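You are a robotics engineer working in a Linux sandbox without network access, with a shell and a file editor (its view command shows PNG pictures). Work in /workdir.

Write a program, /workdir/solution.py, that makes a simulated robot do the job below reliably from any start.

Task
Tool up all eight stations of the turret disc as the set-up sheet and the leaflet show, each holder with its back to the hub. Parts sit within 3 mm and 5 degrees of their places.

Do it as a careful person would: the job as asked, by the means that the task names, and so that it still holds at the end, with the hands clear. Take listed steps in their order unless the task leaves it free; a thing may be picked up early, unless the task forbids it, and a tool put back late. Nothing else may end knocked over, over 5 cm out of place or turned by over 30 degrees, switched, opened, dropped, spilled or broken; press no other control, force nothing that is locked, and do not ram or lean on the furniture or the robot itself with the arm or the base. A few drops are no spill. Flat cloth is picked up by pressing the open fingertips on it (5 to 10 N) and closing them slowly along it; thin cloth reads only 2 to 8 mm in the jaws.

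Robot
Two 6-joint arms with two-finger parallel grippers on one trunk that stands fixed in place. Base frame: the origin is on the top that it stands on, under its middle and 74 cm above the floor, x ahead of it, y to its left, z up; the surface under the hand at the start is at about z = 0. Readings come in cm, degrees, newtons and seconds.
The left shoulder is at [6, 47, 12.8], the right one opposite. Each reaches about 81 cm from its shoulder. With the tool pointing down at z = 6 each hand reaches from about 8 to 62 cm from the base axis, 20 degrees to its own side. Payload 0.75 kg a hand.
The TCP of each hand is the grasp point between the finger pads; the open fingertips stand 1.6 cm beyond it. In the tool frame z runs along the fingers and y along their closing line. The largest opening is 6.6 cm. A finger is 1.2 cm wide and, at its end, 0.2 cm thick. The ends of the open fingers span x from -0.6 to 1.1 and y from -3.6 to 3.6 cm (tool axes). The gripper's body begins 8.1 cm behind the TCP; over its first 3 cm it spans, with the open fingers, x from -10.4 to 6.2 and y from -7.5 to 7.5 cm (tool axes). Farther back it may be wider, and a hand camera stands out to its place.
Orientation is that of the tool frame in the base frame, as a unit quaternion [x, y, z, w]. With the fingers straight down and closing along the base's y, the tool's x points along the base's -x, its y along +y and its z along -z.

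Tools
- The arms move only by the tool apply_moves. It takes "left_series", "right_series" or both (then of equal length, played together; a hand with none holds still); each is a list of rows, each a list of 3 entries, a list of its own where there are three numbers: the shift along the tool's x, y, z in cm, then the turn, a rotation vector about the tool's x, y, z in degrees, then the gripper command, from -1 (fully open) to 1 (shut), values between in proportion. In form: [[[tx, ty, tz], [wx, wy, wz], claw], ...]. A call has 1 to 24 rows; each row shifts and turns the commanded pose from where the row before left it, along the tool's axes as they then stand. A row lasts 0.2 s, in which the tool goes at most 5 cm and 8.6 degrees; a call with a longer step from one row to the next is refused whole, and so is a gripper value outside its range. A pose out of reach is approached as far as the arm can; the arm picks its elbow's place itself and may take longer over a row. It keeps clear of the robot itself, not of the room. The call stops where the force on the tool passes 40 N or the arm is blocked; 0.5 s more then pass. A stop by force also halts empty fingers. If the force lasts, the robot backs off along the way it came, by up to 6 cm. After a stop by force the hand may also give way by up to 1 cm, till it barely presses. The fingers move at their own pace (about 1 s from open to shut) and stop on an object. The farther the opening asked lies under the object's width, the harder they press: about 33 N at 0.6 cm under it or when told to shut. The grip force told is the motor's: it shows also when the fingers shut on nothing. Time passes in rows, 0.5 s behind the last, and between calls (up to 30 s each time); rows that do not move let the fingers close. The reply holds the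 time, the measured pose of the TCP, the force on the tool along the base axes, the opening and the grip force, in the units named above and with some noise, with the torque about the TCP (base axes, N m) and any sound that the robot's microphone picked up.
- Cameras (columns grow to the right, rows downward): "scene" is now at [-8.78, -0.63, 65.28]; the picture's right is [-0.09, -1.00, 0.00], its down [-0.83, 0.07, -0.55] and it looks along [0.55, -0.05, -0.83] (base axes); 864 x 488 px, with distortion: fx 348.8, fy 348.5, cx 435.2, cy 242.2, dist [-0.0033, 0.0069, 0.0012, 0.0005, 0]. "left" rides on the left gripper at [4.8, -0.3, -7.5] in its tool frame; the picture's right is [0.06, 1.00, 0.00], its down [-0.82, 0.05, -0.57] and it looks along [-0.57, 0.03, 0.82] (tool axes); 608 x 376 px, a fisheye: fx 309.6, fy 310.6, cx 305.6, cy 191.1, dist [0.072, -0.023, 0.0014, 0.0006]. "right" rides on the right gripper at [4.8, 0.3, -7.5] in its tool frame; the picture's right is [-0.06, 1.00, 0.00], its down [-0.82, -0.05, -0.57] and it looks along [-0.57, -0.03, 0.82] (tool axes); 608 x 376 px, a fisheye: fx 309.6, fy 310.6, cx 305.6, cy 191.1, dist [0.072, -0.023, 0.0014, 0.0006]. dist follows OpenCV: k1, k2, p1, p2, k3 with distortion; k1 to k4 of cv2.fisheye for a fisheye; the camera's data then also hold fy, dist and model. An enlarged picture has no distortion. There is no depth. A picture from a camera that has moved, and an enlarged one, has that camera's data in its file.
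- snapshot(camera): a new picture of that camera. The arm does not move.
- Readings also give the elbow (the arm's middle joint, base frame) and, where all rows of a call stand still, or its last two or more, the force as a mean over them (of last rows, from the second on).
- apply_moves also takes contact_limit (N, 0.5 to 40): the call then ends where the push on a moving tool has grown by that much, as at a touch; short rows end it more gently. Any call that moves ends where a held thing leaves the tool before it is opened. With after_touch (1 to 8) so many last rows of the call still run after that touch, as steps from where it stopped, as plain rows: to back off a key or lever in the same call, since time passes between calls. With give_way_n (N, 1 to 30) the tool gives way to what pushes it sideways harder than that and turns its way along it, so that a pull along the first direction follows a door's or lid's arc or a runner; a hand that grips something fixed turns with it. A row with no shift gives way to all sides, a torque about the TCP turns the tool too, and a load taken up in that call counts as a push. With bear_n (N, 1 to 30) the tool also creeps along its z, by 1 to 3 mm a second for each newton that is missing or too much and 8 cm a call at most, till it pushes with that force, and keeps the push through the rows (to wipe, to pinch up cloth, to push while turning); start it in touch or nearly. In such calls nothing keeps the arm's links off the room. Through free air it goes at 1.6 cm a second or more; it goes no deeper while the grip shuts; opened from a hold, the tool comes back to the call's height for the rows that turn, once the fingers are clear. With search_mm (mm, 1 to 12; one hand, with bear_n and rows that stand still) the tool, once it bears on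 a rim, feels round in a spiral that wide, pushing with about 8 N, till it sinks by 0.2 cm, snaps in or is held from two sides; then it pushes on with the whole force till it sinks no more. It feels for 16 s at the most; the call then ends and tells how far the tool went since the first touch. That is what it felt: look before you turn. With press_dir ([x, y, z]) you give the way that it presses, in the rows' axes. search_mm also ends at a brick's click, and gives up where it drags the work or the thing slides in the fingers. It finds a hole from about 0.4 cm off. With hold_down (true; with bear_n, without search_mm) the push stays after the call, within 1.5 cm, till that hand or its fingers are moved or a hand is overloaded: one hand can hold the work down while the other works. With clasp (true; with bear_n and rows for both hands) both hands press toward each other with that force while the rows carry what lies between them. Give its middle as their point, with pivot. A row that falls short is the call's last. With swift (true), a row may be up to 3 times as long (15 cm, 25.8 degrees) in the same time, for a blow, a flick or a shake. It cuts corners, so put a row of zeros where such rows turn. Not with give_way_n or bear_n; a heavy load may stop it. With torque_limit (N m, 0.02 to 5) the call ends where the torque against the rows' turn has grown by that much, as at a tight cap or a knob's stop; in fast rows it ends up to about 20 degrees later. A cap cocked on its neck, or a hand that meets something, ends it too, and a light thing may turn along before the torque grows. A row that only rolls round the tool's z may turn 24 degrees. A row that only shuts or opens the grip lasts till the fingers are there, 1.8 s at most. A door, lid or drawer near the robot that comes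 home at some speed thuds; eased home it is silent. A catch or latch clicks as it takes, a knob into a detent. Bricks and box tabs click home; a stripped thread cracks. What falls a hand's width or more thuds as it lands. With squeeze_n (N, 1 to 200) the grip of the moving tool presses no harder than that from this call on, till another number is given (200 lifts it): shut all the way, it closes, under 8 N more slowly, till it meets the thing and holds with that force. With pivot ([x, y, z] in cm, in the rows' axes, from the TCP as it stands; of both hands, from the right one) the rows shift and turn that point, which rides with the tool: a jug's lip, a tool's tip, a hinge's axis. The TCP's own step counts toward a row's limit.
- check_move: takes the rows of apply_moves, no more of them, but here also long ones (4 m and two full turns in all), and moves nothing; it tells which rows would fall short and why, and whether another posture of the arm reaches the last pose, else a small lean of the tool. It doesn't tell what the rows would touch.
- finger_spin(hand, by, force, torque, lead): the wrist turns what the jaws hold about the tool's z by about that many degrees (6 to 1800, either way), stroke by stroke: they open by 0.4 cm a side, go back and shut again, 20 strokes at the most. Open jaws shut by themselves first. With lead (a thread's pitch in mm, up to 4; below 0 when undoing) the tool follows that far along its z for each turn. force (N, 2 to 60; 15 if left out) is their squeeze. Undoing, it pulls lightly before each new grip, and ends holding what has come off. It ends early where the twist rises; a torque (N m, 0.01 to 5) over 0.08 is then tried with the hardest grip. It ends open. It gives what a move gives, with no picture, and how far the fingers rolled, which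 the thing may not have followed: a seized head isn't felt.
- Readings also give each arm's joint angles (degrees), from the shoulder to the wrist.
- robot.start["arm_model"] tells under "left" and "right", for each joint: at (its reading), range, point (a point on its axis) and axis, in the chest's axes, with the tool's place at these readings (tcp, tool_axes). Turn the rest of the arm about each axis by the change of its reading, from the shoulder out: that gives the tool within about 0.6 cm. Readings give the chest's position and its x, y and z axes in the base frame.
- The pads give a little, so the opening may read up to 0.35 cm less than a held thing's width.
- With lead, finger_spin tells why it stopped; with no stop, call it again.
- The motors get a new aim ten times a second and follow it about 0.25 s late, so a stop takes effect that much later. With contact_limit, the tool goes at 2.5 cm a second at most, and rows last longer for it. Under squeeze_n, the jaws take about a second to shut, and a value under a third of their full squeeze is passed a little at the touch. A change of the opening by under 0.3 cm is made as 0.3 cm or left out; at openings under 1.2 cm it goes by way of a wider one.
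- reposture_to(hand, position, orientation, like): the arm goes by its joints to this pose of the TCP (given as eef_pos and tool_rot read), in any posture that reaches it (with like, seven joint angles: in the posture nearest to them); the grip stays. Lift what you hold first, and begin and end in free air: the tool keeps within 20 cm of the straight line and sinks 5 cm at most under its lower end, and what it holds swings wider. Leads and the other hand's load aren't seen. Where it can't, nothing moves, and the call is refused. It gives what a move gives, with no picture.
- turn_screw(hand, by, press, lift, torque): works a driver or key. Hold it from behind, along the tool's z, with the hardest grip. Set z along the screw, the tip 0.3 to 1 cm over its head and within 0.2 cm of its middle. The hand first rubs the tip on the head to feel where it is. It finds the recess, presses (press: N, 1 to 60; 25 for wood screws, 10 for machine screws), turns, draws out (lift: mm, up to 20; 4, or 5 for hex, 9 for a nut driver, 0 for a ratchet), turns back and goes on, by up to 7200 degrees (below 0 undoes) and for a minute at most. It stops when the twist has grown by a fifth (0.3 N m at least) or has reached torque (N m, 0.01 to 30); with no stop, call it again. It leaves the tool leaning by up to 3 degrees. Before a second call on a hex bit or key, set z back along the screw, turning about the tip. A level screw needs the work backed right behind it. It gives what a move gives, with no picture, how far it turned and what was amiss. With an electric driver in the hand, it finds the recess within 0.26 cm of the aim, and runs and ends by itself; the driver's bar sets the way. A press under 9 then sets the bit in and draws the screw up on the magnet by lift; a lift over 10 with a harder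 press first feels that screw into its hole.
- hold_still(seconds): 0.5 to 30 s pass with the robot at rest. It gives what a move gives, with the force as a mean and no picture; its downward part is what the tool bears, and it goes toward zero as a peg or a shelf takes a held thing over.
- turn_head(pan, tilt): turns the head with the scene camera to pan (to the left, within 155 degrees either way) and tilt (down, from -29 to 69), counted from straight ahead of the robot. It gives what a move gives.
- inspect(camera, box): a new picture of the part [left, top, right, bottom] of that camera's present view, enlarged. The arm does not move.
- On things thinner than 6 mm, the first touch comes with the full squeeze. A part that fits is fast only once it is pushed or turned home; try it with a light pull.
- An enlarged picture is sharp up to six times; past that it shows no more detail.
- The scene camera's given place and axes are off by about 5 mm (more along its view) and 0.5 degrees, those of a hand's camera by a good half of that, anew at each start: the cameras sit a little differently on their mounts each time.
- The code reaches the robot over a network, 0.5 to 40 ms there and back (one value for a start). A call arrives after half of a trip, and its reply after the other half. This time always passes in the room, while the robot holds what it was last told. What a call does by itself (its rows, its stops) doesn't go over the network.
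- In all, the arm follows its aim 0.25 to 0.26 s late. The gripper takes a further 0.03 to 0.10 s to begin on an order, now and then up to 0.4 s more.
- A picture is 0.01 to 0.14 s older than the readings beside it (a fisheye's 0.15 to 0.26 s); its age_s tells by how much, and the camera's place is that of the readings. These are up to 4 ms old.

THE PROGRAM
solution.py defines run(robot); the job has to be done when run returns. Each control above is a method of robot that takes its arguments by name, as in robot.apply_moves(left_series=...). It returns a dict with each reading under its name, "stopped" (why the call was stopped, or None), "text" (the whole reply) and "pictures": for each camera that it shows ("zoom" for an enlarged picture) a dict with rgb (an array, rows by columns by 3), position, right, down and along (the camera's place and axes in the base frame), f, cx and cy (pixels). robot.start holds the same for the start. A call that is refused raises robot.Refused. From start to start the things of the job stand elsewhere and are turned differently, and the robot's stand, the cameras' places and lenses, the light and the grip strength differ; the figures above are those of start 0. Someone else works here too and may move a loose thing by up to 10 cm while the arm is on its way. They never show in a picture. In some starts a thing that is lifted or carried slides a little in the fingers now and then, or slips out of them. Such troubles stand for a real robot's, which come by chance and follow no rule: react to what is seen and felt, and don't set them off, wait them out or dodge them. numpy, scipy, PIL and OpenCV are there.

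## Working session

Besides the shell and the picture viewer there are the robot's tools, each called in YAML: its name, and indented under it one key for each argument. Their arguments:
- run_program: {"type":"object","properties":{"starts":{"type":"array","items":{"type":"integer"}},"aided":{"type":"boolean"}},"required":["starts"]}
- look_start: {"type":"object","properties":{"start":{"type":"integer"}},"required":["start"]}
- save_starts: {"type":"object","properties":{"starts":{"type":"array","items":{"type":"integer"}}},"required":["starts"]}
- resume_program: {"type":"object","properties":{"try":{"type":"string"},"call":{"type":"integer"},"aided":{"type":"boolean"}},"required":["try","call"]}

Start 0 reads:
time_s: 0.0
left_eef_pos: [39.7, 47.05, 28.8]
left_tool_rot: [-0.001, 1.0, -0.001, -0.006]
left_wrist_force: [-0.1, 0.8, -0.3]
left_moment: [0.04, 0.0, 0.05]
left_finger_gap: 6.61
left_grasp_force: 0.0
left_joint angles: [-0.2, -2.8, 0.0, 81.7, 0.1, 101.8, -0.1]
left_elbow: [10.49, 47.0, 43.11]
right_eef_pos: [25.39, -37.21, 29.4]
right_tool_rot: [0.001, 1.0, -0.003, -0.004]
right_wrist_force: [-0.1, 0.0, -0.5]
right_moment: [0.0, -0.03, 0.0]
right_finger_gap: 6.61
right_grasp_force: 0.1
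right_joint angles: [26.9, -25.0, 0.0, 101.7, 0.0, 103.9, 26.8]
right_elbow: [-0.49, -50.31, 42.5]
chest position: [-0.01, 0.02, 12.82]
chest axes: [[1.0, -0.0002, 0.0], [0.0002, 1.0, 0.0], [0.0, 0.0, 1.0]]
head pan, tilt: [-5.0, 56.5]
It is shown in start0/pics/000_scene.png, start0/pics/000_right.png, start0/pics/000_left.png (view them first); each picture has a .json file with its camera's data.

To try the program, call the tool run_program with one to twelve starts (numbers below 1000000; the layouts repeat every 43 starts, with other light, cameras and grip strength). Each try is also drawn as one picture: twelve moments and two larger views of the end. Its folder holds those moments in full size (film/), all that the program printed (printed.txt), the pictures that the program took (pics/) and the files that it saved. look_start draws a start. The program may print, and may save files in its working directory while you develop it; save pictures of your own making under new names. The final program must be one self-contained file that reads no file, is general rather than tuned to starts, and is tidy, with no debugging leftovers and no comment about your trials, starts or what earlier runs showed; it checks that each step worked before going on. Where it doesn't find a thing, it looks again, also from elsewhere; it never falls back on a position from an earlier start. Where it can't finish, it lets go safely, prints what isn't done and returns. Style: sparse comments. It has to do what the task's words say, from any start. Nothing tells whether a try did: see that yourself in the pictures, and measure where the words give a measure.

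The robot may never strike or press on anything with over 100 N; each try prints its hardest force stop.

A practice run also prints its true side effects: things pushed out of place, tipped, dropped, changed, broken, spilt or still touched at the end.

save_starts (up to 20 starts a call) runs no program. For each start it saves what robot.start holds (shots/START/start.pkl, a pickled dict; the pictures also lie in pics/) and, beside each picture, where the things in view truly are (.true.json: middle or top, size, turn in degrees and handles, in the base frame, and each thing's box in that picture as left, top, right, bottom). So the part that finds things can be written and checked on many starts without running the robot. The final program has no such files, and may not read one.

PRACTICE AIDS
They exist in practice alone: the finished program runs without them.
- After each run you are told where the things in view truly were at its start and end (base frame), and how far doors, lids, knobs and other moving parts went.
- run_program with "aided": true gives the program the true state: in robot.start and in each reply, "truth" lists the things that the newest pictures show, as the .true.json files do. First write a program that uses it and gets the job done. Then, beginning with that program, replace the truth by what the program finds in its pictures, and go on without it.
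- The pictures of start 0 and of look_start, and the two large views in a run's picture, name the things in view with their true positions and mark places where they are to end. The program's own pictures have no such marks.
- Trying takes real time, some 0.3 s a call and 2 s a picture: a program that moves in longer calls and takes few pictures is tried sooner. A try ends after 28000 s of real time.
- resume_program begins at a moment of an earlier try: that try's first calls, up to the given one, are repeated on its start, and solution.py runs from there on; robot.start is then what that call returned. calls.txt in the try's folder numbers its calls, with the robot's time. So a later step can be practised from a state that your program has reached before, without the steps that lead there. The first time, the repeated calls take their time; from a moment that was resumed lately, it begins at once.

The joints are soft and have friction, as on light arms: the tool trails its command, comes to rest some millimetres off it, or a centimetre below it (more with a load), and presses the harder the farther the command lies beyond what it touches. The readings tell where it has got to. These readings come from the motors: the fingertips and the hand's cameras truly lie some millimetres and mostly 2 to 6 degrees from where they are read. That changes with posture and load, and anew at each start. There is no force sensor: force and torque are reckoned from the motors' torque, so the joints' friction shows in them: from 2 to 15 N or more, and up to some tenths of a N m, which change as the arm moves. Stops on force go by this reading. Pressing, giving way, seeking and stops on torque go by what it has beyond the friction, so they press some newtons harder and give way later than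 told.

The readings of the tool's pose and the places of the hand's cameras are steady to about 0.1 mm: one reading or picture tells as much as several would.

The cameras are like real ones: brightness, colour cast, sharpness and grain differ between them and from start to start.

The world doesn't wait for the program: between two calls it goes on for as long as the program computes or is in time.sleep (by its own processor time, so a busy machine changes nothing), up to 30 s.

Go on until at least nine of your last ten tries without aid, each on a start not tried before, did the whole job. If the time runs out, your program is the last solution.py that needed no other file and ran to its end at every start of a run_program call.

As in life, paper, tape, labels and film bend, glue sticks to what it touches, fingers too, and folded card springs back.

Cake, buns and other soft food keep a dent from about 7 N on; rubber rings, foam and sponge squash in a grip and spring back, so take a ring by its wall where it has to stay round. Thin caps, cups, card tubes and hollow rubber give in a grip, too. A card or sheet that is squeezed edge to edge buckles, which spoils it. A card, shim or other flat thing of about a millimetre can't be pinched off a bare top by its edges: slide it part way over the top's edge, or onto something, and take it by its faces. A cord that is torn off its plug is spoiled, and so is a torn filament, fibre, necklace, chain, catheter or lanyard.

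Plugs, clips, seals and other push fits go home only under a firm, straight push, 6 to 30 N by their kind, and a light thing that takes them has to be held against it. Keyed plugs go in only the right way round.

```bash
cd /workdir; ls -laR . | head -50; cat start0/pics/*.json; nproc; free -g; python3 -c "import cv2, scipy, numpy; print(cv2.__version__, scipy.__version__, numpy.__version__)"
```

```text
.:
total 16
drwxr-xr-x  4 agent agent 4096 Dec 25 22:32 .
drwxr-xr-x 22 root  root  4096 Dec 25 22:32 ..
drwxr-xr-x  2 agent agent 4096 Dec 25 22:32 pics
drwxr-xr-x  3 agent agent 4096 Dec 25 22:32 start0

./pics:
total 8
drwxr-xr-x 2 agent agent 4096 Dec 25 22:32 .
drwxr-xr-x 4 agent agent 4096 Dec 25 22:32 ..

./start0:
total 12
drwxr-xr-x 3 agent agent 4096 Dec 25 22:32 .
drwxr-xr-x 4 agent agent 4096 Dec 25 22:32 ..
drwxr-xr-x 2 agent agent 4096 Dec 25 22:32 pics

./start0/pics:
total 1228
drwxr-xr-x 2 agent agent   4096 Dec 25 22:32 .
drwxr-xr-x 3 agent agent   4096 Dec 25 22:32 ..
-rw-r--r-- 1 agent agent    269 Jan  1  1970 000_left.json
-rw-r--r-- 1 agent agent 352995 Jan  1  1970 000_left.png
-rw-r--r-- 1 agent agent    271 Jan  1  1970 000_right.json
-rw-r--r-- 1 agent agent 314510 Jan  1  1970 000_right.png
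-rw-r--r-- 1 agent agent    272 Jan  1  1970 000_scene.json
-rw-r--r-- 1 agent agent 564435 Jan  1  1970 000_scene.png
{"position": [35.08, 46.91, 36.36], "right": [-0.0629, 0.9981, 0.0001], "down": [0.8239, 0.0519, 0.5644], "along": [0.5633, 0.0356, -0.8255], "f": 309.6, "cx": 305.6, "cy": 191.1, "fy": 310.6, "dist": [0.072, -0.023, 0.0014, 0.0006], "model": "fisheye", "age_s": 0.188}{"position": [20.71, -36.82, 36.94], "right": [0.0588, 0.9982, -0.0057], "down": [0.822, -0.0452, 0.5676], "along": [0.5664, -0.0381, -0.8232], "f": 309.6, "cx": 305.6, "cy": 191.1, "fy": 310.6, "dist": [0.072, -0.023, 0.0014, 0.0006], "model": "fisheye", "age_s": 0.151}{"position": [-8.78, -0.63, 65.28], "right": [-0.088, -0.9961, 0.0], "down": [-0.8308, 0.0734, -0.5517], "along": [0.5496, -0.0485, -0.834], "f": 348.8, "cx": 435.2, "cy": 242.2, "fy": 348.5, "dist": [-0.0033, 0.0069, 0.0012, 0.0005, 0], "model": "radial", "age_s": 0.037}2
               total        used        free      shared  buff/cache   available
Mem:               3           0           3           0           0           3
Swap:              0           0           0
4.12.0 1.16.1 2.3.5
```

View /workdir/start0/pics/000_scene.png

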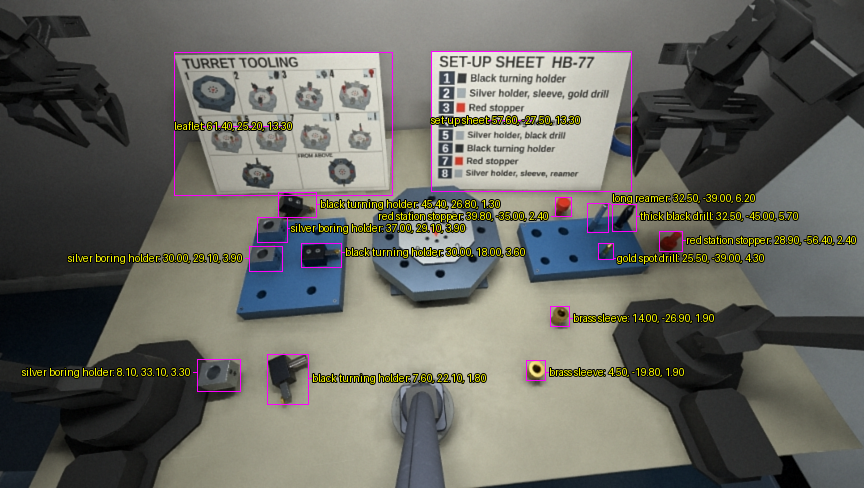

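View /workdir/start0/pics/000_right.png

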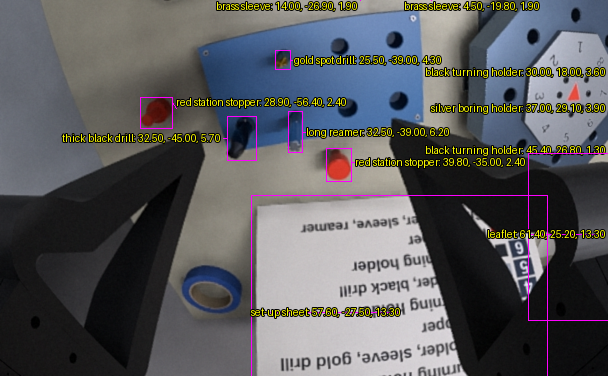

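View /workdir/start0/pics/000_left.png

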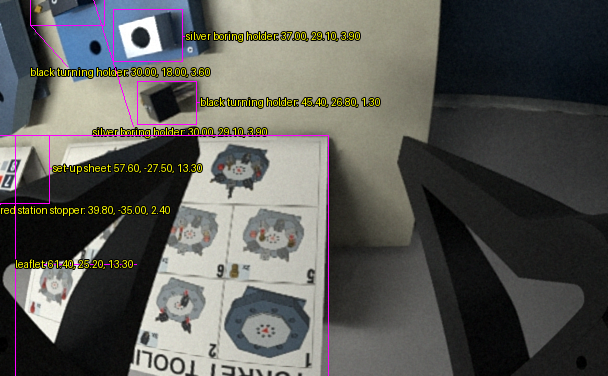

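save_starts:
  starts: [0,1,2,3,4,5,6,7,8,9,10,11,12,13,14,15,16,17,18,19]

```text
shots/0: start.pkl, pics/000_scene.true.json, pics/000_right.true.json, pics/000_left.true.json
shots/1: start.pkl, pics/000_scene.true.json, pics/000_right.true.json, pics/000_left.true.json
shots/2: start.pkl, pics/000_scene.true.json, pics/000_right.true.json, pics/000_left.true.json
shots/3: start.pkl, pics/000_scene.true.json, pics/000_right.true.json, pics/000_left.true.json
shots/4: start.pkl, pics/000_scene.true.json, pics/000_right.true.json, pics/000_left.true.json
shots/5: start.pkl, pics/000_scene.true.json, pics/000_right.true.json, pics/000_left.true.json
shots/6: start.pkl, pics/000_scene.true.json, pics/000_right.true.json, pics/000_left.true.json
shots/7: start.pkl, pics/000_scene.true.json, pics/000_right.true.json, pics/000_left.true.json
shots/8: start.pkl, pics/000_scene.true.json, pics/000_right.true.json, pics/000_left.true.json
shots/9: start.pkl, pics/000_scene.true.json, pics/000_right.true.json, pics/000_left.true.json
shots/10: start.pkl, pics/000_scene.true.json, pics/000_right.true.json, pics/000_left.true.json
shots/11: start.pkl, pics/000_scene.true.json, pics/000_right.true.json, pics/000_left.true.json
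shots/12: start.pkl, pics/000_scene.true.json, pics/000_right.true.json, pics/000_left.true.json
shots/13: start.pkl, pics/000_scene.true.json, pics/000_right.true.json, pics/000_left.true.json
shots/14: start.pkl, pics/000_scene.true.json, pics/000_right.true.json, pics/000_left.true.json
shots/15: start.pkl, pics/000_scene.true.json, pics/000_right.true.json, pics/000_left.true.json
shots/16: start.pkl, pics/000_scene.true.json, pics/000_right.true.json, pics/000_left.true.json
shots/17: start.pkl, pics/000_scene.true.json, pics/000_right.true.json, pics/000_left.true.json
shots/18: start.pkl, pics/000_scene.true.json, pics/000_right.true.json, pics/000_left.true.json
shots/19: start.pkl, pics/000_scene.true.json, pics/000_right.true.json, pics/000_left.true.json
```

look_start:
  start: 1

```text
time_s: 0.0
left_eef_pos: [32.62, 13.29, 24.32]
left_tool_rot: [0.003, 1.0, 0.006, -0.006]
left_wrist_force: [0.7, 1.2, -0.4]
left_moment: [0.0, 0.02, 0.03]
left_finger_gap: 6.61
left_grasp_force: 0.1
left_joint angles: [51.7, 15.1, 0.0, 67.1, 0.2, 98.8, 51.4]
left_elbow: [14.4, 36.29, 40.21]
right_eef_pos: [32.49, -13.61, 24.34]
right_tool_rot: [-0.003, 1.0, -0.004, -0.006]
right_wrist_force: [0.4, 0.5, 0.5]
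right_moment: [-0.03, 0.02, 0.01]
right_finger_gap: 6.61
right_grasp_force: 0.0
right_joint angles: [51.5, 14.3, 0.0, 68.3, 0.2, 98.3, 51.1]
right_elbow: [14.18, -36.7, 40.39]
chest position: [-0.01, 0.0, 12.77]
chest axes: [[1.0, 0.0, 0.0], [0.0, 1.0, 0.0], [0.0, 0.0, 1.0]]
pictures: runs/002_start1/pics/000_scene.png, runs/002_start1/pics/000_right.png, runs/002_start1/pics/000_left.png
```

```bash
cd /workdir; ls -R shots/0 runs; cat shots/0/pics/000_scene.true.json; python3 -c "
import pickle
d=pickle.load(open('shots/0/start.pkl','rb'))
for k,v in d.items():
    if k=='pictures':
        for c,p in v.items():
            print(c,{a:(b if a!='rgb' else b.shape) for a,b in p.items()})
    else: print(k,repr(v))
"
```

```text
runs:
002_start1

runs/002_start1:
pics

runs/002_start1/pics:
000_left.json
000_left.png
000_right.json
000_right.png
000_scene.json
000_scene.png

shots/0:
pics
start.pkl

shots/0/pics:
000_left.json
000_left.png
000_left.true.json
000_right.json
000_right.png
000_right.true.json
000_scene.json
000_scene.png
000_scene.true.json
{"time_s": 0.0, "things": [{"name": "black turning holder", "centre": [7.6, 22.1, 1.8], "size": [7.6, 3.6, 6.0], "yaw": -159.0, "tilt": 90, "foot_top_z": [0.0, 3.6], "box": [267, 354, 308, 404]}, {"name": "black turning holder", "centre": [30.0, 18.0, 3.6], "size": [7.6, 3.6, 6.0], "yaw": -90.0, "tilt": 0, "foot_top_z": [0.6, 6.6], "box": [301, 243, 341, 267]}, {"name": "black turning holder", "centre": [45.4, 26.8, 1.3], "size": [7.6, 3.6, 6.0], "yaw": -84.0, "tilt": 42, "foot_top_z": [-3.4, 6.1], "box": [278, 192, 316, 217]}, {"name": "silver boring holder", "centre": [8.1, 33.1, 3.3], "size": [4.4, 3.6, 6.6], "yaw": -87.0, "tilt": 0, "foot_top_z": [0.0, 6.6], "box": [197, 359, 240, 391]}, {"name": "silver boring holder",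 "centre": [30.0, 29.1, 3.9], "size": [4.4, 3.6, 6.6], "yaw": -90.0, "tilt": 0, "foot_top_z": [0.6, 7.2], "box": [249, 246, 282, 271]}, {"name": "silver boring holder", "centre": [37.0, 29.1, 3.9], "size": [4.4, 3.6, 6.6], "yaw": -90.0, "tilt": 0, "foot_top_z": [0.6, 7.2], "box": [257, 217, 287, 242]}, {"name": "red station stopper", "centre": [28.9, -56.4, 2.4], "size": [3.0, 3.0, 4.8], "yaw": 138.0, "tilt": 180, "foot_top_z": [0.0, 4.8], "box": [659, 231, 682, 251]}, {"name": "red station stopper", "centre": [39.8, -35.0, 2.4], "size": [3.0, 3.0, 4.8], "yaw": 64.0, "tilt": 0, "foot_top_z": [0.0, 4.8], "box": [555, 197, 571, 216]}, {"name": "brass sleeve", "centre": [4.5, -19.8, 1.9], "size": [2.7, 2.7, 3.8], "yaw": -5.0, "tilt": 0, "foot_top_z": [0.0, 3.8], "box": [526, 360, 545, 380]}, {"name": "brass sleeve", "centre": [14.0, -26.9, 1.9], "size": [2.7, 2.7, 3.8], "yaw": 56.0, "tilt": 0, "foot_top_z": [0.0, 3.8], "box": [550, 306, 569, 326]}, {"name": "gold spot drill", "centre": [25.5, -39.0, 4.3], "size": [1.2, 1.2, 7.8], "yaw": -90.0, "tilt": 0, "foot_top_z": [0.4, 8.2], "box": [598, 243, 613, 259]}, {"name": "long reamer", "centre": [32.5, -39.0, 6.2], "size": [1.2, 1.2, 11.5], "yaw": -90.0, "tilt": 0, "foot_top_z": [0.4, 11.9], "box": [587, 203, 608, 232]}, {"name": "thick black drill", "centre": [32.5, -45.0, 5.7], "size": [2.0, 2.0, 10.5], "yaw": -90.0, "tilt": 0, "foot_top_z": [0.4, 10.9], "box": [612, 204, 636, 231]}, {"name": "leaflet", "centre": [61.4, 25.2, 13.3], "size": [42.0, 19.3, 26.5], "yaw": -93.0, "tilt": 0, "foot_top_z": [0.0, 26.5], "box": [174, 52, 392, 195]}, {"name": "set-up sheet", "centre": [57.6, -27.5, 13.3], "size": [42.0, 19.3, 26.5], "yaw": -96.0, "tilt": 0, "foot_top_z": [0.0, 26.5], "box": [431, 51, 631, 191]}]}stopped None
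text 'time_s: 0.0\nleft_eef_pos: [39.7, 47.05, 28.8]\nleft_tool_rot: [-0.001, 1.0, -0.001, -0.006]\nleft_wrist_force: [-0.1, 0.8, -0.3]\nleft_moment: [0.04, 0.0, 0.05]\nleft_finger_gap: 6.61\nleft_grasp_force: 0.0\nleft_joint angles: [-0.2, -2.8, 0.0, 81.7, 0.1, 101.8, -0.1]\nleft_elbow: [10.49, 47.0, 43.11]\nright_eef_pos: [25.39, -37.21, 29.4]\nright_tool_rot: [0.001, 1.0, -0.003, -0.004]\nright_wrist_force: [-0.1, 0.0, -0.5]\nright_moment: [0.0, -0.03, 0.0]\nright_finger_gap: 6.61\nright_grasp_force: 0.1\nright_joint angles: [26.9, -25.0, 0.0, 101.7, 0.0, 103.9, 26.8]\nright_elbow: [-0.49, -50.31, 42.5]\nchest position: [-0.01, 0.02, 12.82]\nchest axes: [[1.0, -0.0002, 0.0], [0.0002, 1.0, 0.0], [0.0, 0.0, 1.0]]\nhead pan, tilt: [-5.0, 56.5]'
time_s 0.0
left_eef_pos [39.7, 47.05, 28.8]
left_tool_rot [-0.001, 1.0, -0.001, -0.006]
left_wrist_force [-0.1, 0.8, -0.3]
left_moment [0.04, 0.0, 0.05]
left_finger_gap 6.61
left_grasp_force 0.0
left_joint angles [-0.2, -2.8, 0.0, 81.7, 0.1, 101.8, -0.1]
left_elbow [10.49, 47.0, 43.11]
right_eef_pos [25.39, -37.21, 29.4]
right_tool_rot [0.001, 1.0, -0.003, -0.004]
right_wrist_force [-0.1, 0.0, -0.5]
right_moment [0.0, -0.03, 0.0]
right_finger_gap 6.61
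right_grasp_force 0.1
right_joint angles [26.9, -25.0, 0.0, 101.7, 0.0, 103.9, 26.8]
right_elbow [-0.49, -50.31, 42.5]
chest position [-0.01, 0.02, 12.82]
chest axes [[1.0, -0.0002, 0.0], [0.0002, 1.0, 0.0], [0.0, 0.0, 1.0]]
head pan, tilt [-5.0, 56.5]
scene {'position': array([-8.78, -0.63, 65.28]), 'right': array([-0.088 , -0.9961,  0.    ]), 'down': array([-0.8308,  0.0734, -0.5517]), 'along': array([ 0.5496, -0.0485, -0.834 ]), 'f': 348.8, 'cx': 435.2, 'cy': 242.2, 'fy': 348.5, 'dist': array([-0.0033,  0.0069,  0.0012,  0.0005,  0.    ]), 'model': 'radial', 'age_s': 0.037, 'rgb': (488, 864, 3)}
right {'position': array([ 20.71, -36.82,  36.94]), 'right': array([ 0.0588,  0.9982, -0.0057]), 'down': array([ 0.822 , -0.0452,  0.5676]), 'along': array([ 0.5664, -0.0381, -0.8232]), 'f': 309.6, 'cx': 305.6, 'cy': 191.1, 'fy': 310.6, 'dist': array([ 0.072 , -0.023 ,  0.0014,  0.0006]), 'model': 'fisheye', 'age_s': 0.151, 'rgb': (376, 608, 3)}
left {'position': array([35.08, 46.91, 36.36]), 'right': array([-6.290e-02,  9.981e-01,  1.000e-04]), 'down': array([0.8239, 0.0519, 0.5644]), 'along': array([ 0.5633,  0.0356, -0.8255]), 'f': 309.6, 'cx': 305.6, 'cy': 191.1, 'fy': 310.6, 'dist': array([ 0.072 , -0.023 ,  0.0014,  0.0006]), 'model': 'fisheye', 'age_s': 0.188, 'rgb': (376, 608, 3)}
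arm_model {'left': {'at': [-0.16, -2.75, 0.0, 81.72, 0.08, 101.79, -0.12], 'range': [[-175.0, 175.0], [-104.0, 70.0], [0.0, 0.0], [2.0, 178.0], [-175.0, 175.0], [-105.0, 126.0], [-175.0, 175.0]], 'point': [[6.0, 47.0, -4.8], [6.0, 47.0, 0.0], [6.0, 47.0, 0.0], [10.51, 47.01, 30.25], [30.14, 47.07, 34.08], [39.95, 47.09, 35.99], [39.81, 47.08, 25.52]], 'axis': [[0.0, 0.0, -1.0], [-0.0028, 1.0, 0.0], [0.0, 0.0, 0.0], [-0.0028, 1.0, 0.0], [-0.9815, -0.0027, -0.1913], [-0.0025, 1.0, -0.0013], [0.0133, 0.0014, 0.9999]], 'slides': [False, False, False, False, False, False, False], 'tcp': [39.7, 47.07, 16.02], 'tool_axes': [[-0.9999, -0.0011, 0.0125], [-0.0011, 1.0, -0.0014], [-0.0125, -0.0014, -0.9999]]}, 'right': {'at': [26.86, -24.96, 0.0, 101.73, -0.04, 103.89, 26.85], 'range': [[-175.0, 175.0], [-104.0, 70.0], [0.0, 0.0], [2.0, 178.0], [-175.0, 175.0], [-105.0, 126.0], [-175.0, 175.0]], 'point': [[6.0, -47.0, -4.8], [6.0, -47.0, 0.0], [6.0, -47.0, 0.0], [-0.48, -50.28, 29.72], [16.89, -41.48, 34.29], [25.58, -37.08, 36.58], [25.47, -37.14, 26.1]], 'axis': [[0.0, 0.0, 1.0], [-0.4518, 0.8921, 0.0], [0.0, 0.0, 0.0], [-0.4518, 0.8921, 0.0], [0.8684, 0.4398, 0.2288], [-0.4517, 0.8922, -0.0006], [-0.01, -0.0058, -0.9999]], 'slides': [False, False, False, False, False, False, False], 'tcp': [25.39, -37.2, 16.61], 'tool_axes': [[-1.0, 0.0008, 0.0092], [0.0007, 1.0, -0.0058], [-0.0092, -0.0058, -0.9999]]}}
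```

View /workdir/runs/002_start1/pics/000_scene.png

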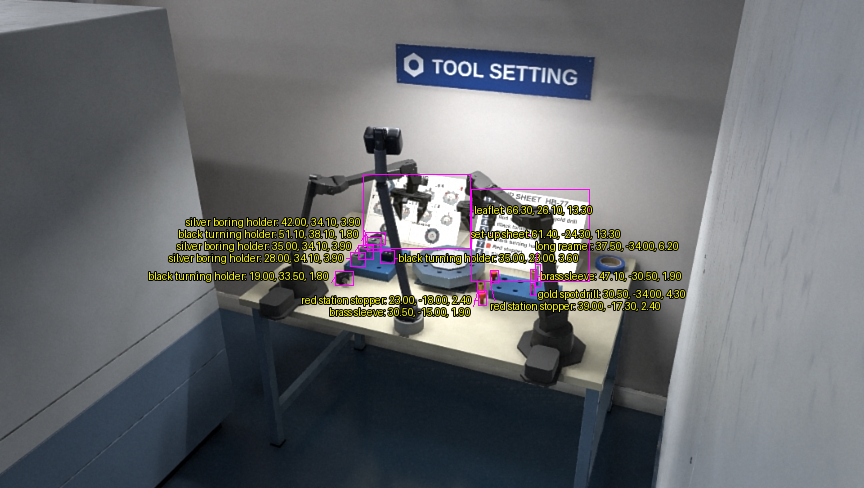

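```bash
cd /workdir; mkdir -p tmp; python3 -c "
import cv2, numpy as np
for k in range(2):
    ims=[cv2.imread(f'shots/{i}/pics/000_scene.png') for i in range(k*6,k*6+6)]
    m=np.vstack([np.hstack(ims[j*2:j*2+2]) for j in range(3)])
    cv2.imwrite(f'tmp/m{k}.png',m)
"
```

```text
(no output)
```

View /workdir/tmp/m0.png

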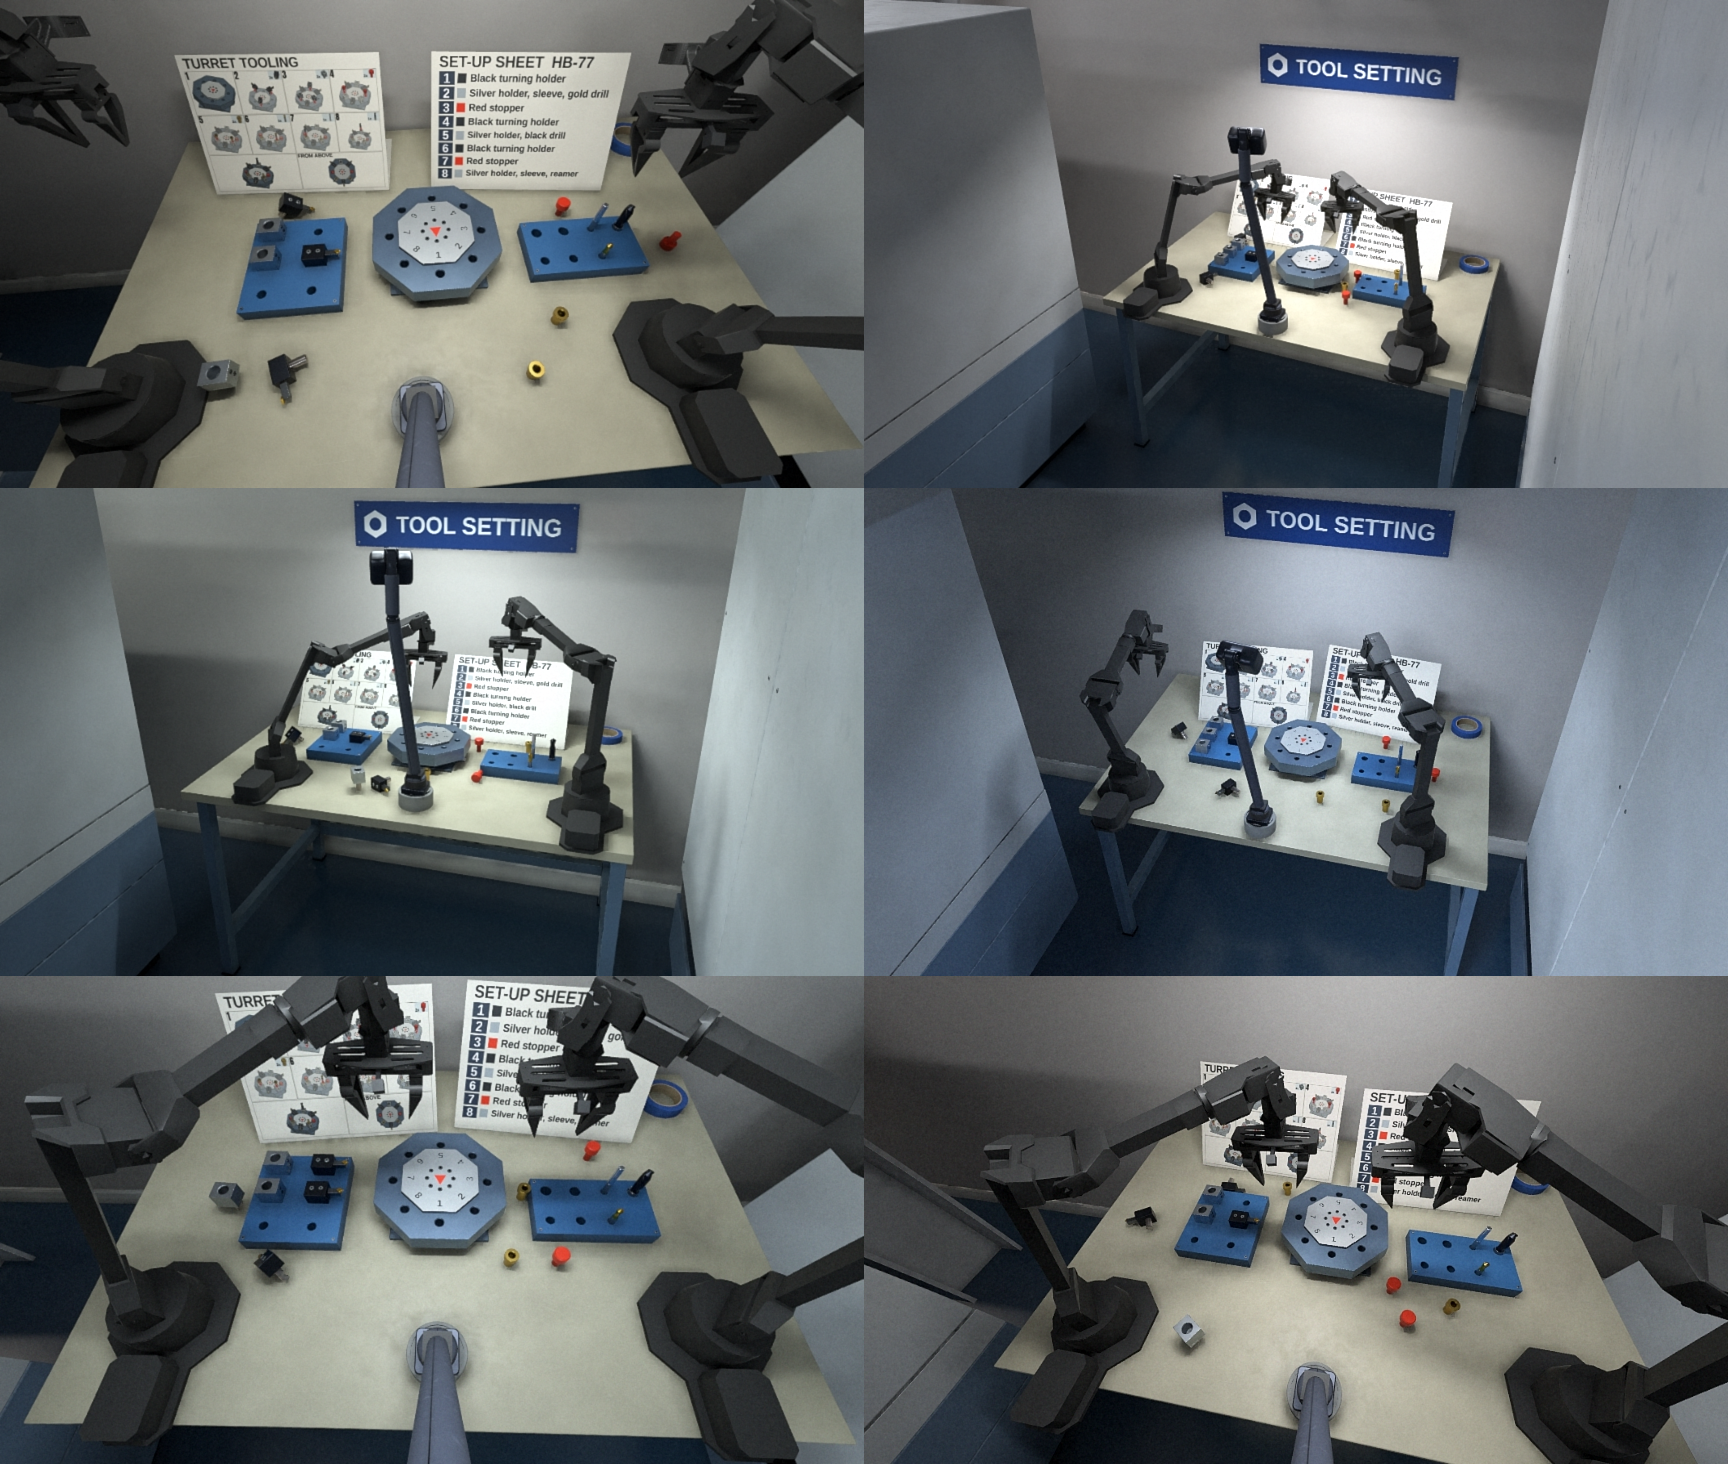

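save_starts:
  starts: [20,21,22,23,24,25,26,27,28,29,30,31,32,33,34,35,36,37,38,39]

```text
shots/20: start.pkl, pics/000_scene.true.json, pics/000_right.true.json, pics/000_left.true.json
shots/21: start.pkl, pics/000_scene.true.json, pics/000_right.true.json, pics/000_left.true.json
shots/22: start.pkl, pics/000_scene.true.json, pics/000_right.true.json, pics/000_left.true.json
shots/23: start.pkl, pics/000_scene.true.json, pics/000_right.true.json, pics/000_left.true.json
shots/24: start.pkl, pics/000_scene.true.json, pics/000_right.true.json, pics/000_left.true.json
shots/25: start.pkl, pics/000_scene.true.json, pics/000_right.true.json, pics/000_left.true.json
shots/26: start.pkl, pics/000_scene.true.json, pics/000_right.true.json, pics/000_left.true.json
shots/27: start.pkl, pics/000_scene.true.json, pics/000_right.true.json, pics/000_left.true.json
shots/28: start.pkl, pics/000_scene.true.json, pics/000_right.true.json, pics/000_left.true.json
shots/29: start.pkl, pics/000_scene.true.json, pics/000_right.true.json, pics/000_left.true.json
shots/30: start.pkl, pics/000_scene.true.json, pics/000_right.true.json, pics/000_left.true.json
shots/31: start.pkl, pics/000_scene.true.json, pics/000_right.true.json, pics/000_left.true.json
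shots/32: start.pkl, pics/000_scene.true.json, pics/000_right.true.json, pics/000_left.true.json
shots/33: start.pkl, pics/000_scene.true.json, pics/000_right.true.json, pics/000_left.true.json
shots/34: start.pkl, pics/000_scene.true.json, pics/000_right.true.json, pics/000_left.true.json
shots/35: start.pkl, pics/000_scene.true.json, pics/000_right.true.json, pics/000_left.true.json
shots/36: start.pkl, pics/000_scene.true.json, pics/000_right.true.json, pics/000_left.true.json
shots/37: start.pkl, pics/000_scene.true.json, pics/000_right.true.json, pics/000_left.true.json
shots/38: start.pkl, pics/000_scene.true.json, pics/000_right.true.json, pics/000_left.true.json
shots/39: start.pkl, pics/000_scene.true.json, pics/000_right.true.json, pics/000_left.true.json
```

save_starts:
  starts: [40,41,42,43,44,45,46,47,48,49,50,86,87,88,89,129,130]

```text
shots/40: start.pkl, pics/000_scene.true.json, pics/000_right.true.json, pics/000_left.true.json
shots/41: start.pkl, pics/000_scene.true.json, pics/000_right.true.json, pics/000_left.true.json
shots/42: start.pkl, pics/000_scene.true.json, pics/000_right.true.json, pics/000_left.true.json
shots/43: start.pkl, pics/000_scene.true.json, pics/000_right.true.json, pics/000_left.true.json
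shots/44: start.pkl, pics/000_scene.true.json, pics/000_right.true.json, pics/000_left.true.json
shots/45: start.pkl, pics/000_scene.true.json, pics/000_right.true.json, pics/000_left.true.json
shots/46: start.pkl, pics/000_scene.true.json, pics/000_right.true.json, pics/000_left.true.json
shots/47: start.pkl, pics/000_scene.true.json, pics/000_right.true.json, pics/000_left.true.json
shots/48: start.pkl, pics/000_scene.true.json, pics/000_right.true.json, pics/000_left.true.json
shots/49: start.pkl, pics/000_scene.true.json, pics/000_right.true.json, pics/000_left.true.json
shots/50: start.pkl, pics/000_scene.true.json, pics/000_right.true.json, pics/000_left.true.json
shots/86: start.pkl, pics/000_scene.true.json, pics/000_right.true.json, pics/000_left.true.json
shots/87: start.pkl, pics/000_scene.true.json, pics/000_right.true.json, pics/000_left.true.json
shots/88: start.pkl, pics/000_scene.true.json, pics/000_right.true.json, pics/000_left.true.json
shots/89: start.pkl, pics/000_scene.true.json, pics/000_right.true.json, pics/000_left.true.json
shots/129: start.pkl, pics/000_scene.true.json, pics/000_right.true.json, pics/000_left.true.json
shots/130: start.pkl, pics/000_scene.true.json, pics/000_right.true.json, pics/000_left.true.json
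```

```bash
cd /workdir; python3 -c "
import pickle, json, glob, numpy as np
for i in list(range(51))+[86,87,88,89,129,130]:
    try: d=pickle.load(open(f'shots/{i}/start.pkl','rb'))
    except: continue
    s=d['pictures']['scene']
    print(i, s['position'], s['along'], s['f'], s['rgb'].shape, d.get('head pan, tilt'), d['left_eef_pos'], d['right_eef_pos'], d['pictures']['left']['f'], d['pictures']['right']['f'], d['pictures']['left']['model'])
"
```

```text
0 [-8.78 -0.63 65.28] [ 0.5496 -0.0485 -0.834 ] 348.8 (488, 864, 3) [-5.0, 56.5] [39.7, 47.05, 28.8] [25.39, -37.21, 29.4] 309.6 309.6 fisheye
1 [-165.55  -77.23  121.  ] [ 0.8325  0.3379 -0.439 ] 650.2 (488, 864, 3) None [32.62, 13.29, 24.32] [32.49, -13.61, 24.34] 309.6 309.6 fisheye
2 [-156.43  -48.82   90.47] [ 0.8921  0.2479 -0.3778] 650.2 (488, 864, 3) None [28.26, 5.81, 26.78] [27.05, -22.83, 33.38] 309.6 309.6 fisheye
3 [-138.13  -45.74  148.08] [ 0.7701  0.1925 -0.6082] 650.2 (488, 864, 3) None [30.07, 46.97, 32.53] [31.5, -27.56, 33.47] 309.6 309.6 fisheye
4 [-9.25  0.14 64.77] [ 0.4894  0.0101 -0.872 ] 359.7 (488, 864, 3) [1.2, 60.7] [34.1, 8.96, 24.28] [30.52, -17.75, 24.39] 309.6 309.6 fisheye
5 [-8.44  1.31 65.8 ] [ 0.5993  0.1034 -0.7938] 298.1 (488, 864, 3) [9.8, 52.5] [33.01, 12.38, 24.34] [26.26, -11.84, 29.1] 309.6 309.6 fisheye
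6 [-168.48  -87.    116.01] [ 0.8351  0.3584 -0.4174] 650.2 (488, 864, 3) None [39.7, 47.1, 27.15] [32.16, -38.26, 27.66] 309.6 309.6 fisheye
7 [-8.37 -0.18 65.74] [ 0.6016 -0.0147 -0.7986] 336.2 (488, 864, 3) [-1.4, 53.0] [39.53, 46.95, 20.31] [32.87, -40.8, 32.77] 309.6 309.6 fisheye
8 [-214.39 -102.65  125.13] [ 0.8598  0.3464 -0.3752] 650.2 (488, 864, 3) None [28.78, 1.52, 24.22] [29.59, -29.57, 31.51] 309.6 309.6 fisheye
9 [-9.04 -0.85 65.02] [ 0.5176 -0.0627 -0.8533] 337.9 (488, 864, 3) [-6.9, 58.6] [34.32, 7.9, 24.23] [30.47, -17.85, 24.42] 309.6 309.6 fisheye
10 [-8.74  0.22 65.3 ] [ 0.5537  0.0163 -0.8325] 349.5 (488, 864, 3) [1.7, 56.4] [28.38, 5.3, 26.6] [28.72, -20.72, 30.16] 309.6 309.6 fisheye
11 [-144.03  -79.6    86.84] [ 0.8659  0.3681 -0.3387] 650.2 (488, 864, 3) None [39.59, 46.95, 23.75] [34.67, -30.34, 24.4] 309.6 309.6 fisheye
12 [-9.23  0.15 64.77] [ 0.4901  0.0109 -0.8716] 316.6 (488, 864, 3) [1.3, 60.6] [32.76, 13.03, 24.33] [29.61, -19.28, 28.81] 309.6 309.6 fisheye
13 [-9.12  1.41 65.03] [ 0.5122  0.1048 -0.8524] 353.2 (488, 864, 3) [11.6, 58.5] [30.63, 17.57, 28.16] [27.92, -7.39, 28.47] 309.6 309.6 fisheye
14 [-170.46  -74.72  135.34] [ 0.8062  0.3124 -0.5024] 650.2 (488, 864, 3) None [34.83, 5.33, 24.16] [27.22, -22.63, 30.41] 309.6 309.6 fisheye
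15 [-138.42  -41.57  145.97] [ 0.7715  0.2254 -0.5949] 650.2 (488, 864, 3) None [33.07, 12.35, 24.31] [39.63, -46.95, 23.84] 309.6 309.6 fisheye
16 [-9.7   2.13 64.66] [ 0.4503  0.1518 -0.8799] 337.0 (488, 864, 3) [18.6, 61.6] [32.95, 12.56, 24.32] [31.35, -16.24, 24.34] 309.6 309.6 fisheye
17 [-8.99  1.03 65.11] [ 0.5257  0.0767 -0.8472] 338.8 (488, 864, 3) [8.3, 57.9] [34.83, 5.23, 24.19] [35.64, -31.27, 27.2] 309.6 309.6 fisheye
18 [-56.22 -89.3  146.84] [ 0.4571  0.4587 -0.762 ] 650.2 (488, 864, 3) None [39.62, 46.93, 23.92] [36.74, -32.66, 24.47] 309.6 309.6 fisheye
19 [-180.52  -71.67   87.73] [ 0.8816  0.3489 -0.318 ] 650.2 (488, 864, 3) None [27.27, 9.29, 28.63] [31.17, -16.63, 24.43] 309.6 309.6 fisheye
20 [-9.16  1.07 64.93] [ 0.504   0.078  -0.8602] 392.5 (488, 864, 3) [8.8, 59.3] [34.18, 24.06, 24.42] [28.71, -3.26, 24.22] 309.6 309.6 fisheye
21 [-9.02 -0.64 65.03] [ 0.5194 -0.0477 -0.8532] 296.2 (488, 864, 3) [-5.2, 58.6] [32.37, 13.96, 24.34] [32.81, -12.97, 24.32] 309.6 309.6 fisheye
22 [-165.48  -42.78   80.84] [ 0.928   0.2135 -0.3055] 650.2 (488, 864, 3) None [33.39, 11.43, 26.73] [29.61, -19.26, 30.46] 309.6 309.6 fisheye
23 [-171.7   -25.95  106.89] [ 0.9047  0.1319 -0.4051] 650.2 (488, 864, 3) None [31.13, 16.59, 24.4] [34.85, -6.02, 24.21] 309.6 309.6 fisheye
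24 [-9.27  0.38 64.75] [ 0.4865  0.0273 -0.8733] 345.2 (488, 864, 3) [3.2, 60.8] [34.44, 7.7, 24.24] [39.59, -46.96, 23.69] 309.6 309.6 fisheye
25 [-8.5   2.14 65.97] [ 0.6015  0.1713 -0.7803] 359.9 (488, 864, 3) [15.9, 51.3] [27.16, 9.74, 27.77] [32.69, -13.2, 26.53] 309.6 309.6 fisheye
26 [-150.08  -56.76   72.91] [ 0.9073  0.3194 -0.2735] 650.2 (488, 864, 3) None [30.97, 17.05, 29.03] [32.52, -13.67, 26.64] 309.6 309.6 fisheye
27 [-9.52 -0.66 64.54] [ 0.4564 -0.0463 -0.8886] 386.3 (488, 864, 3) [-5.8, 62.7] [34.17, 8.62, 24.25] [32.79, -13.11, 24.31] 309.6 309.6 fisheye
28 [-151.92  -68.86   94.66] [ 0.8835  0.2866 -0.3705] 650.2 (488, 864, 3) None [28.65, 2.79, 24.22] [33.88, -24.34, 24.43] 309.6 309.6 fisheye
29 [-151.92  -53.82   72.01] [ 0.9094  0.3101 -0.277 ] 650.2 (488, 864, 3) None [29.91, 18.85, 30.02] [27.42, -8.86, 27.72] 309.6 309.6 fisheye
30 [-9.1  -0.32 64.92] [ 0.5077 -0.0237 -0.8612] 317.1 (488, 864, 3) [-2.7, 59.5] [33.53, 10.8, 26.81] [30.06, -18.5, 24.47] 309.6 309.6 fisheye
31 [-9.79 -0.14 64.28] [ 0.422  -0.0095 -0.9065] 314.8 (488, 864, 3) [-1.3, 65.0] [34.41, 7.59, 24.22] [30.75, -17.33, 24.39] 309.6 309.6 fisheye
32 [-152.42  -45.74  122.69] [ 0.8292  0.2431 -0.5033] 650.2 (488, 864, 3) None [30.35, 18.03, 24.38] [34.06, -9.14, 24.25] 309.6 309.6 fisheye
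33 [-8.95 -0.09 65.06] [ 0.5262 -0.007  -0.8504] 346.1 (488, 864, 3) [-0.8, 58.3] [28.64, 3.57, 24.27] [33.23, -25.38, 26.59] 309.6 309.6 fisheye
34 [-128.15  -71.78   88.19] [ 0.8271  0.4133 -0.3808] 650.2 (488, 864, 3) None [32.94, 12.5, 24.27] [31.82, -15.27, 24.34] 309.6 309.6 fisheye
35 [-10.14  -0.14  64.  ] [ 0.3795 -0.0093 -0.9251] 294.4 (488, 864, 3) [-1.4, 67.7] [31.95, 14.93, 24.34] [31.49, -15.83, 24.37] 309.6 309.6 fisheye
36 [-159.02  -62.86  154.8 ] [ 0.7739  0.2752 -0.5704] 650.2 (488, 864, 3) None [28.63, 3.35, 26.73] [41.15, -34.16, 24.41] 309.6 309.6 fisheye
37 [-135.12  -62.66  103.1 ] [ 0.8406  0.3158 -0.44  ] 650.2 (488, 864, 3) None [31.21, 16.53, 24.38] [32.27, -14.25, 28.1] 309.6 309.6 fisheye
38 [-9.040e+00  2.000e-02  6.498e+01] [ 0.5157  0.0014 -0.8567] 330.7 (488, 864, 3) [0.2, 59.0] [34.17, 8.61, 24.21] [31.06, -16.69, 24.37] 309.6 309.6 fisheye
39 [-167.07  -41.61  119.85] [ 0.8719  0.1783 -0.456 ] 650.2 (488, 864, 3) None [28.8, 1.13, 24.17] [32.4, -32.61, 27.93] 309.6 309.6 fisheye
40 [-8.97  0.84 65.09] [ 0.5254  0.0628 -0.8485] 302.9 (488, 864, 3) [6.8, 58.1] [34.58, 6.81, 24.23] [34.59, -23.37, 24.44] 309.6 309.6 fisheye
41 [-10.29  -0.14  63.89] [ 0.3622 -0.0088 -0.932 ] 316.2 (488, 864, 3) [-1.4, 68.8] [34.95, 4.61, 24.22] [30.28, -18.19, 28.79] 309.6 309.6 fisheye
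42 [-168.43  -82.46  102.29] [ 0.8617  0.3537 -0.3638] 650.2 (488, 864, 3) None [33.32, 11.51, 24.3] [35.15, -22.53, 24.45] 309.6 309.6 fisheye
43 [-157.69  -57.5   120.68] [ 0.8359  0.251  -0.488 ] 650.2 (488, 864, 3) None [39.73, 47.06, 29.54] [27.48, -37.04, 30.13] 309.6 309.6 fisheye
44 [-8.83 -1.14 65.3 ] [ 0.5473 -0.087  -0.8324] 343.2 (488, 864, 3) [-9.0, 56.3] [33.79, 10.04, 24.28] [30.79, -17.09, 24.4] 309.6 309.6 fisheye
45 [-152.6   -50.03   96.2 ] [ 0.8828  0.2558 -0.3939] 650.2 (488, 864, 3) None [34.43, 7.55, 24.22] [31.02, -28.04, 31.31] 309.6 309.6 fisheye
46 [-9.01  0.09 65.  ] [ 0.5184  0.006  -0.8551] 364.9 (488, 864, 3) [0.7, 58.8] [34.83, 5.39, 24.25] [34.57, -30.54, 28.48] 309.6 309.6 fisheye
47 [-9.6   0.89 64.48] [ 0.4471  0.0614 -0.8924] 341.3 (488, 864, 3) [7.8, 63.2] [33.52, 10.9, 24.33] [32.84, -13.02, 24.32] 309.6 309.6 fisheye
48 [-9.4   1.2  64.72] [ 0.4754  0.0864 -0.8755] 332.6 (488, 864, 3) [10.3, 61.1] [33.29, 11.57, 24.32] [30.7, -17.24, 24.42] 309.6 309.6 fisheye
49 [-9.27 -0.66 64.78] [ 0.4881 -0.0479 -0.8715] 388.3 (488, 864, 3) [-5.6, 60.6] [39.75, 47.12, 30.12] [29.22, -29.89, 30.69] 309.6 309.6 fisheye
50 [-9.58 -0.36 64.46] [ 0.4469 -0.0249 -0.8942] 385.8 (488, 864, 3) [-3.2, 63.4] [39.67, 46.94, 28.79] [36.25, -48.02, 29.31] 309.6 309.6 fisheye
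86 [-9.95 -1.3  64.25] [ 0.4085 -0.0877 -0.9085] 401.4 (488, 864, 3) [-12.1, 65.3] [39.72, 47.04, 29.93] [35.89, -40.95, 30.55] 309.6 309.6 fisheye
87 [-180.44  -75.89   89.51] [ 0.8941  0.3314 -0.3012] 650.2 (488, 864, 3) None [32.01, 14.72, 24.35] [32.77, -12.97, 24.34] 309.6 309.6 fisheye
88 [-10.39   1.12  63.89] [ 0.3553  0.0712 -0.932 ] 338.6 (488, 864, 3) [11.3, 68.8] [28.84, 0.89, 24.21] [28.16, -21.38, 30.44] 309.6 309.6 fisheye
89 [-8.45 -1.22 65.77] [ 0.5981 -0.0963 -0.7956] 308.6 (488, 864, 3) [-9.1, 52.7] [39.02, 62.19, 23.39] [33.78, -24.57, 24.46] 309.6 309.6 fisheye
129 [-9.05 -1.08 65.04] [ 0.5173 -0.0808 -0.852 ] 381.4 (488, 864, 3) [-8.9, 58.4] [30.08, 47.02, 32.51] [35.09, -44.27, 33.44] 309.6 309.6 fisheye
130 [-208.45  -92.28  127.11] [ 0.8564  0.3375 -0.3909] 650.2 (488, 864, 3) None [33.96, 9.52, 24.28] [30.89, -16.95, 27.41] 309.6 309.6 fisheye
```

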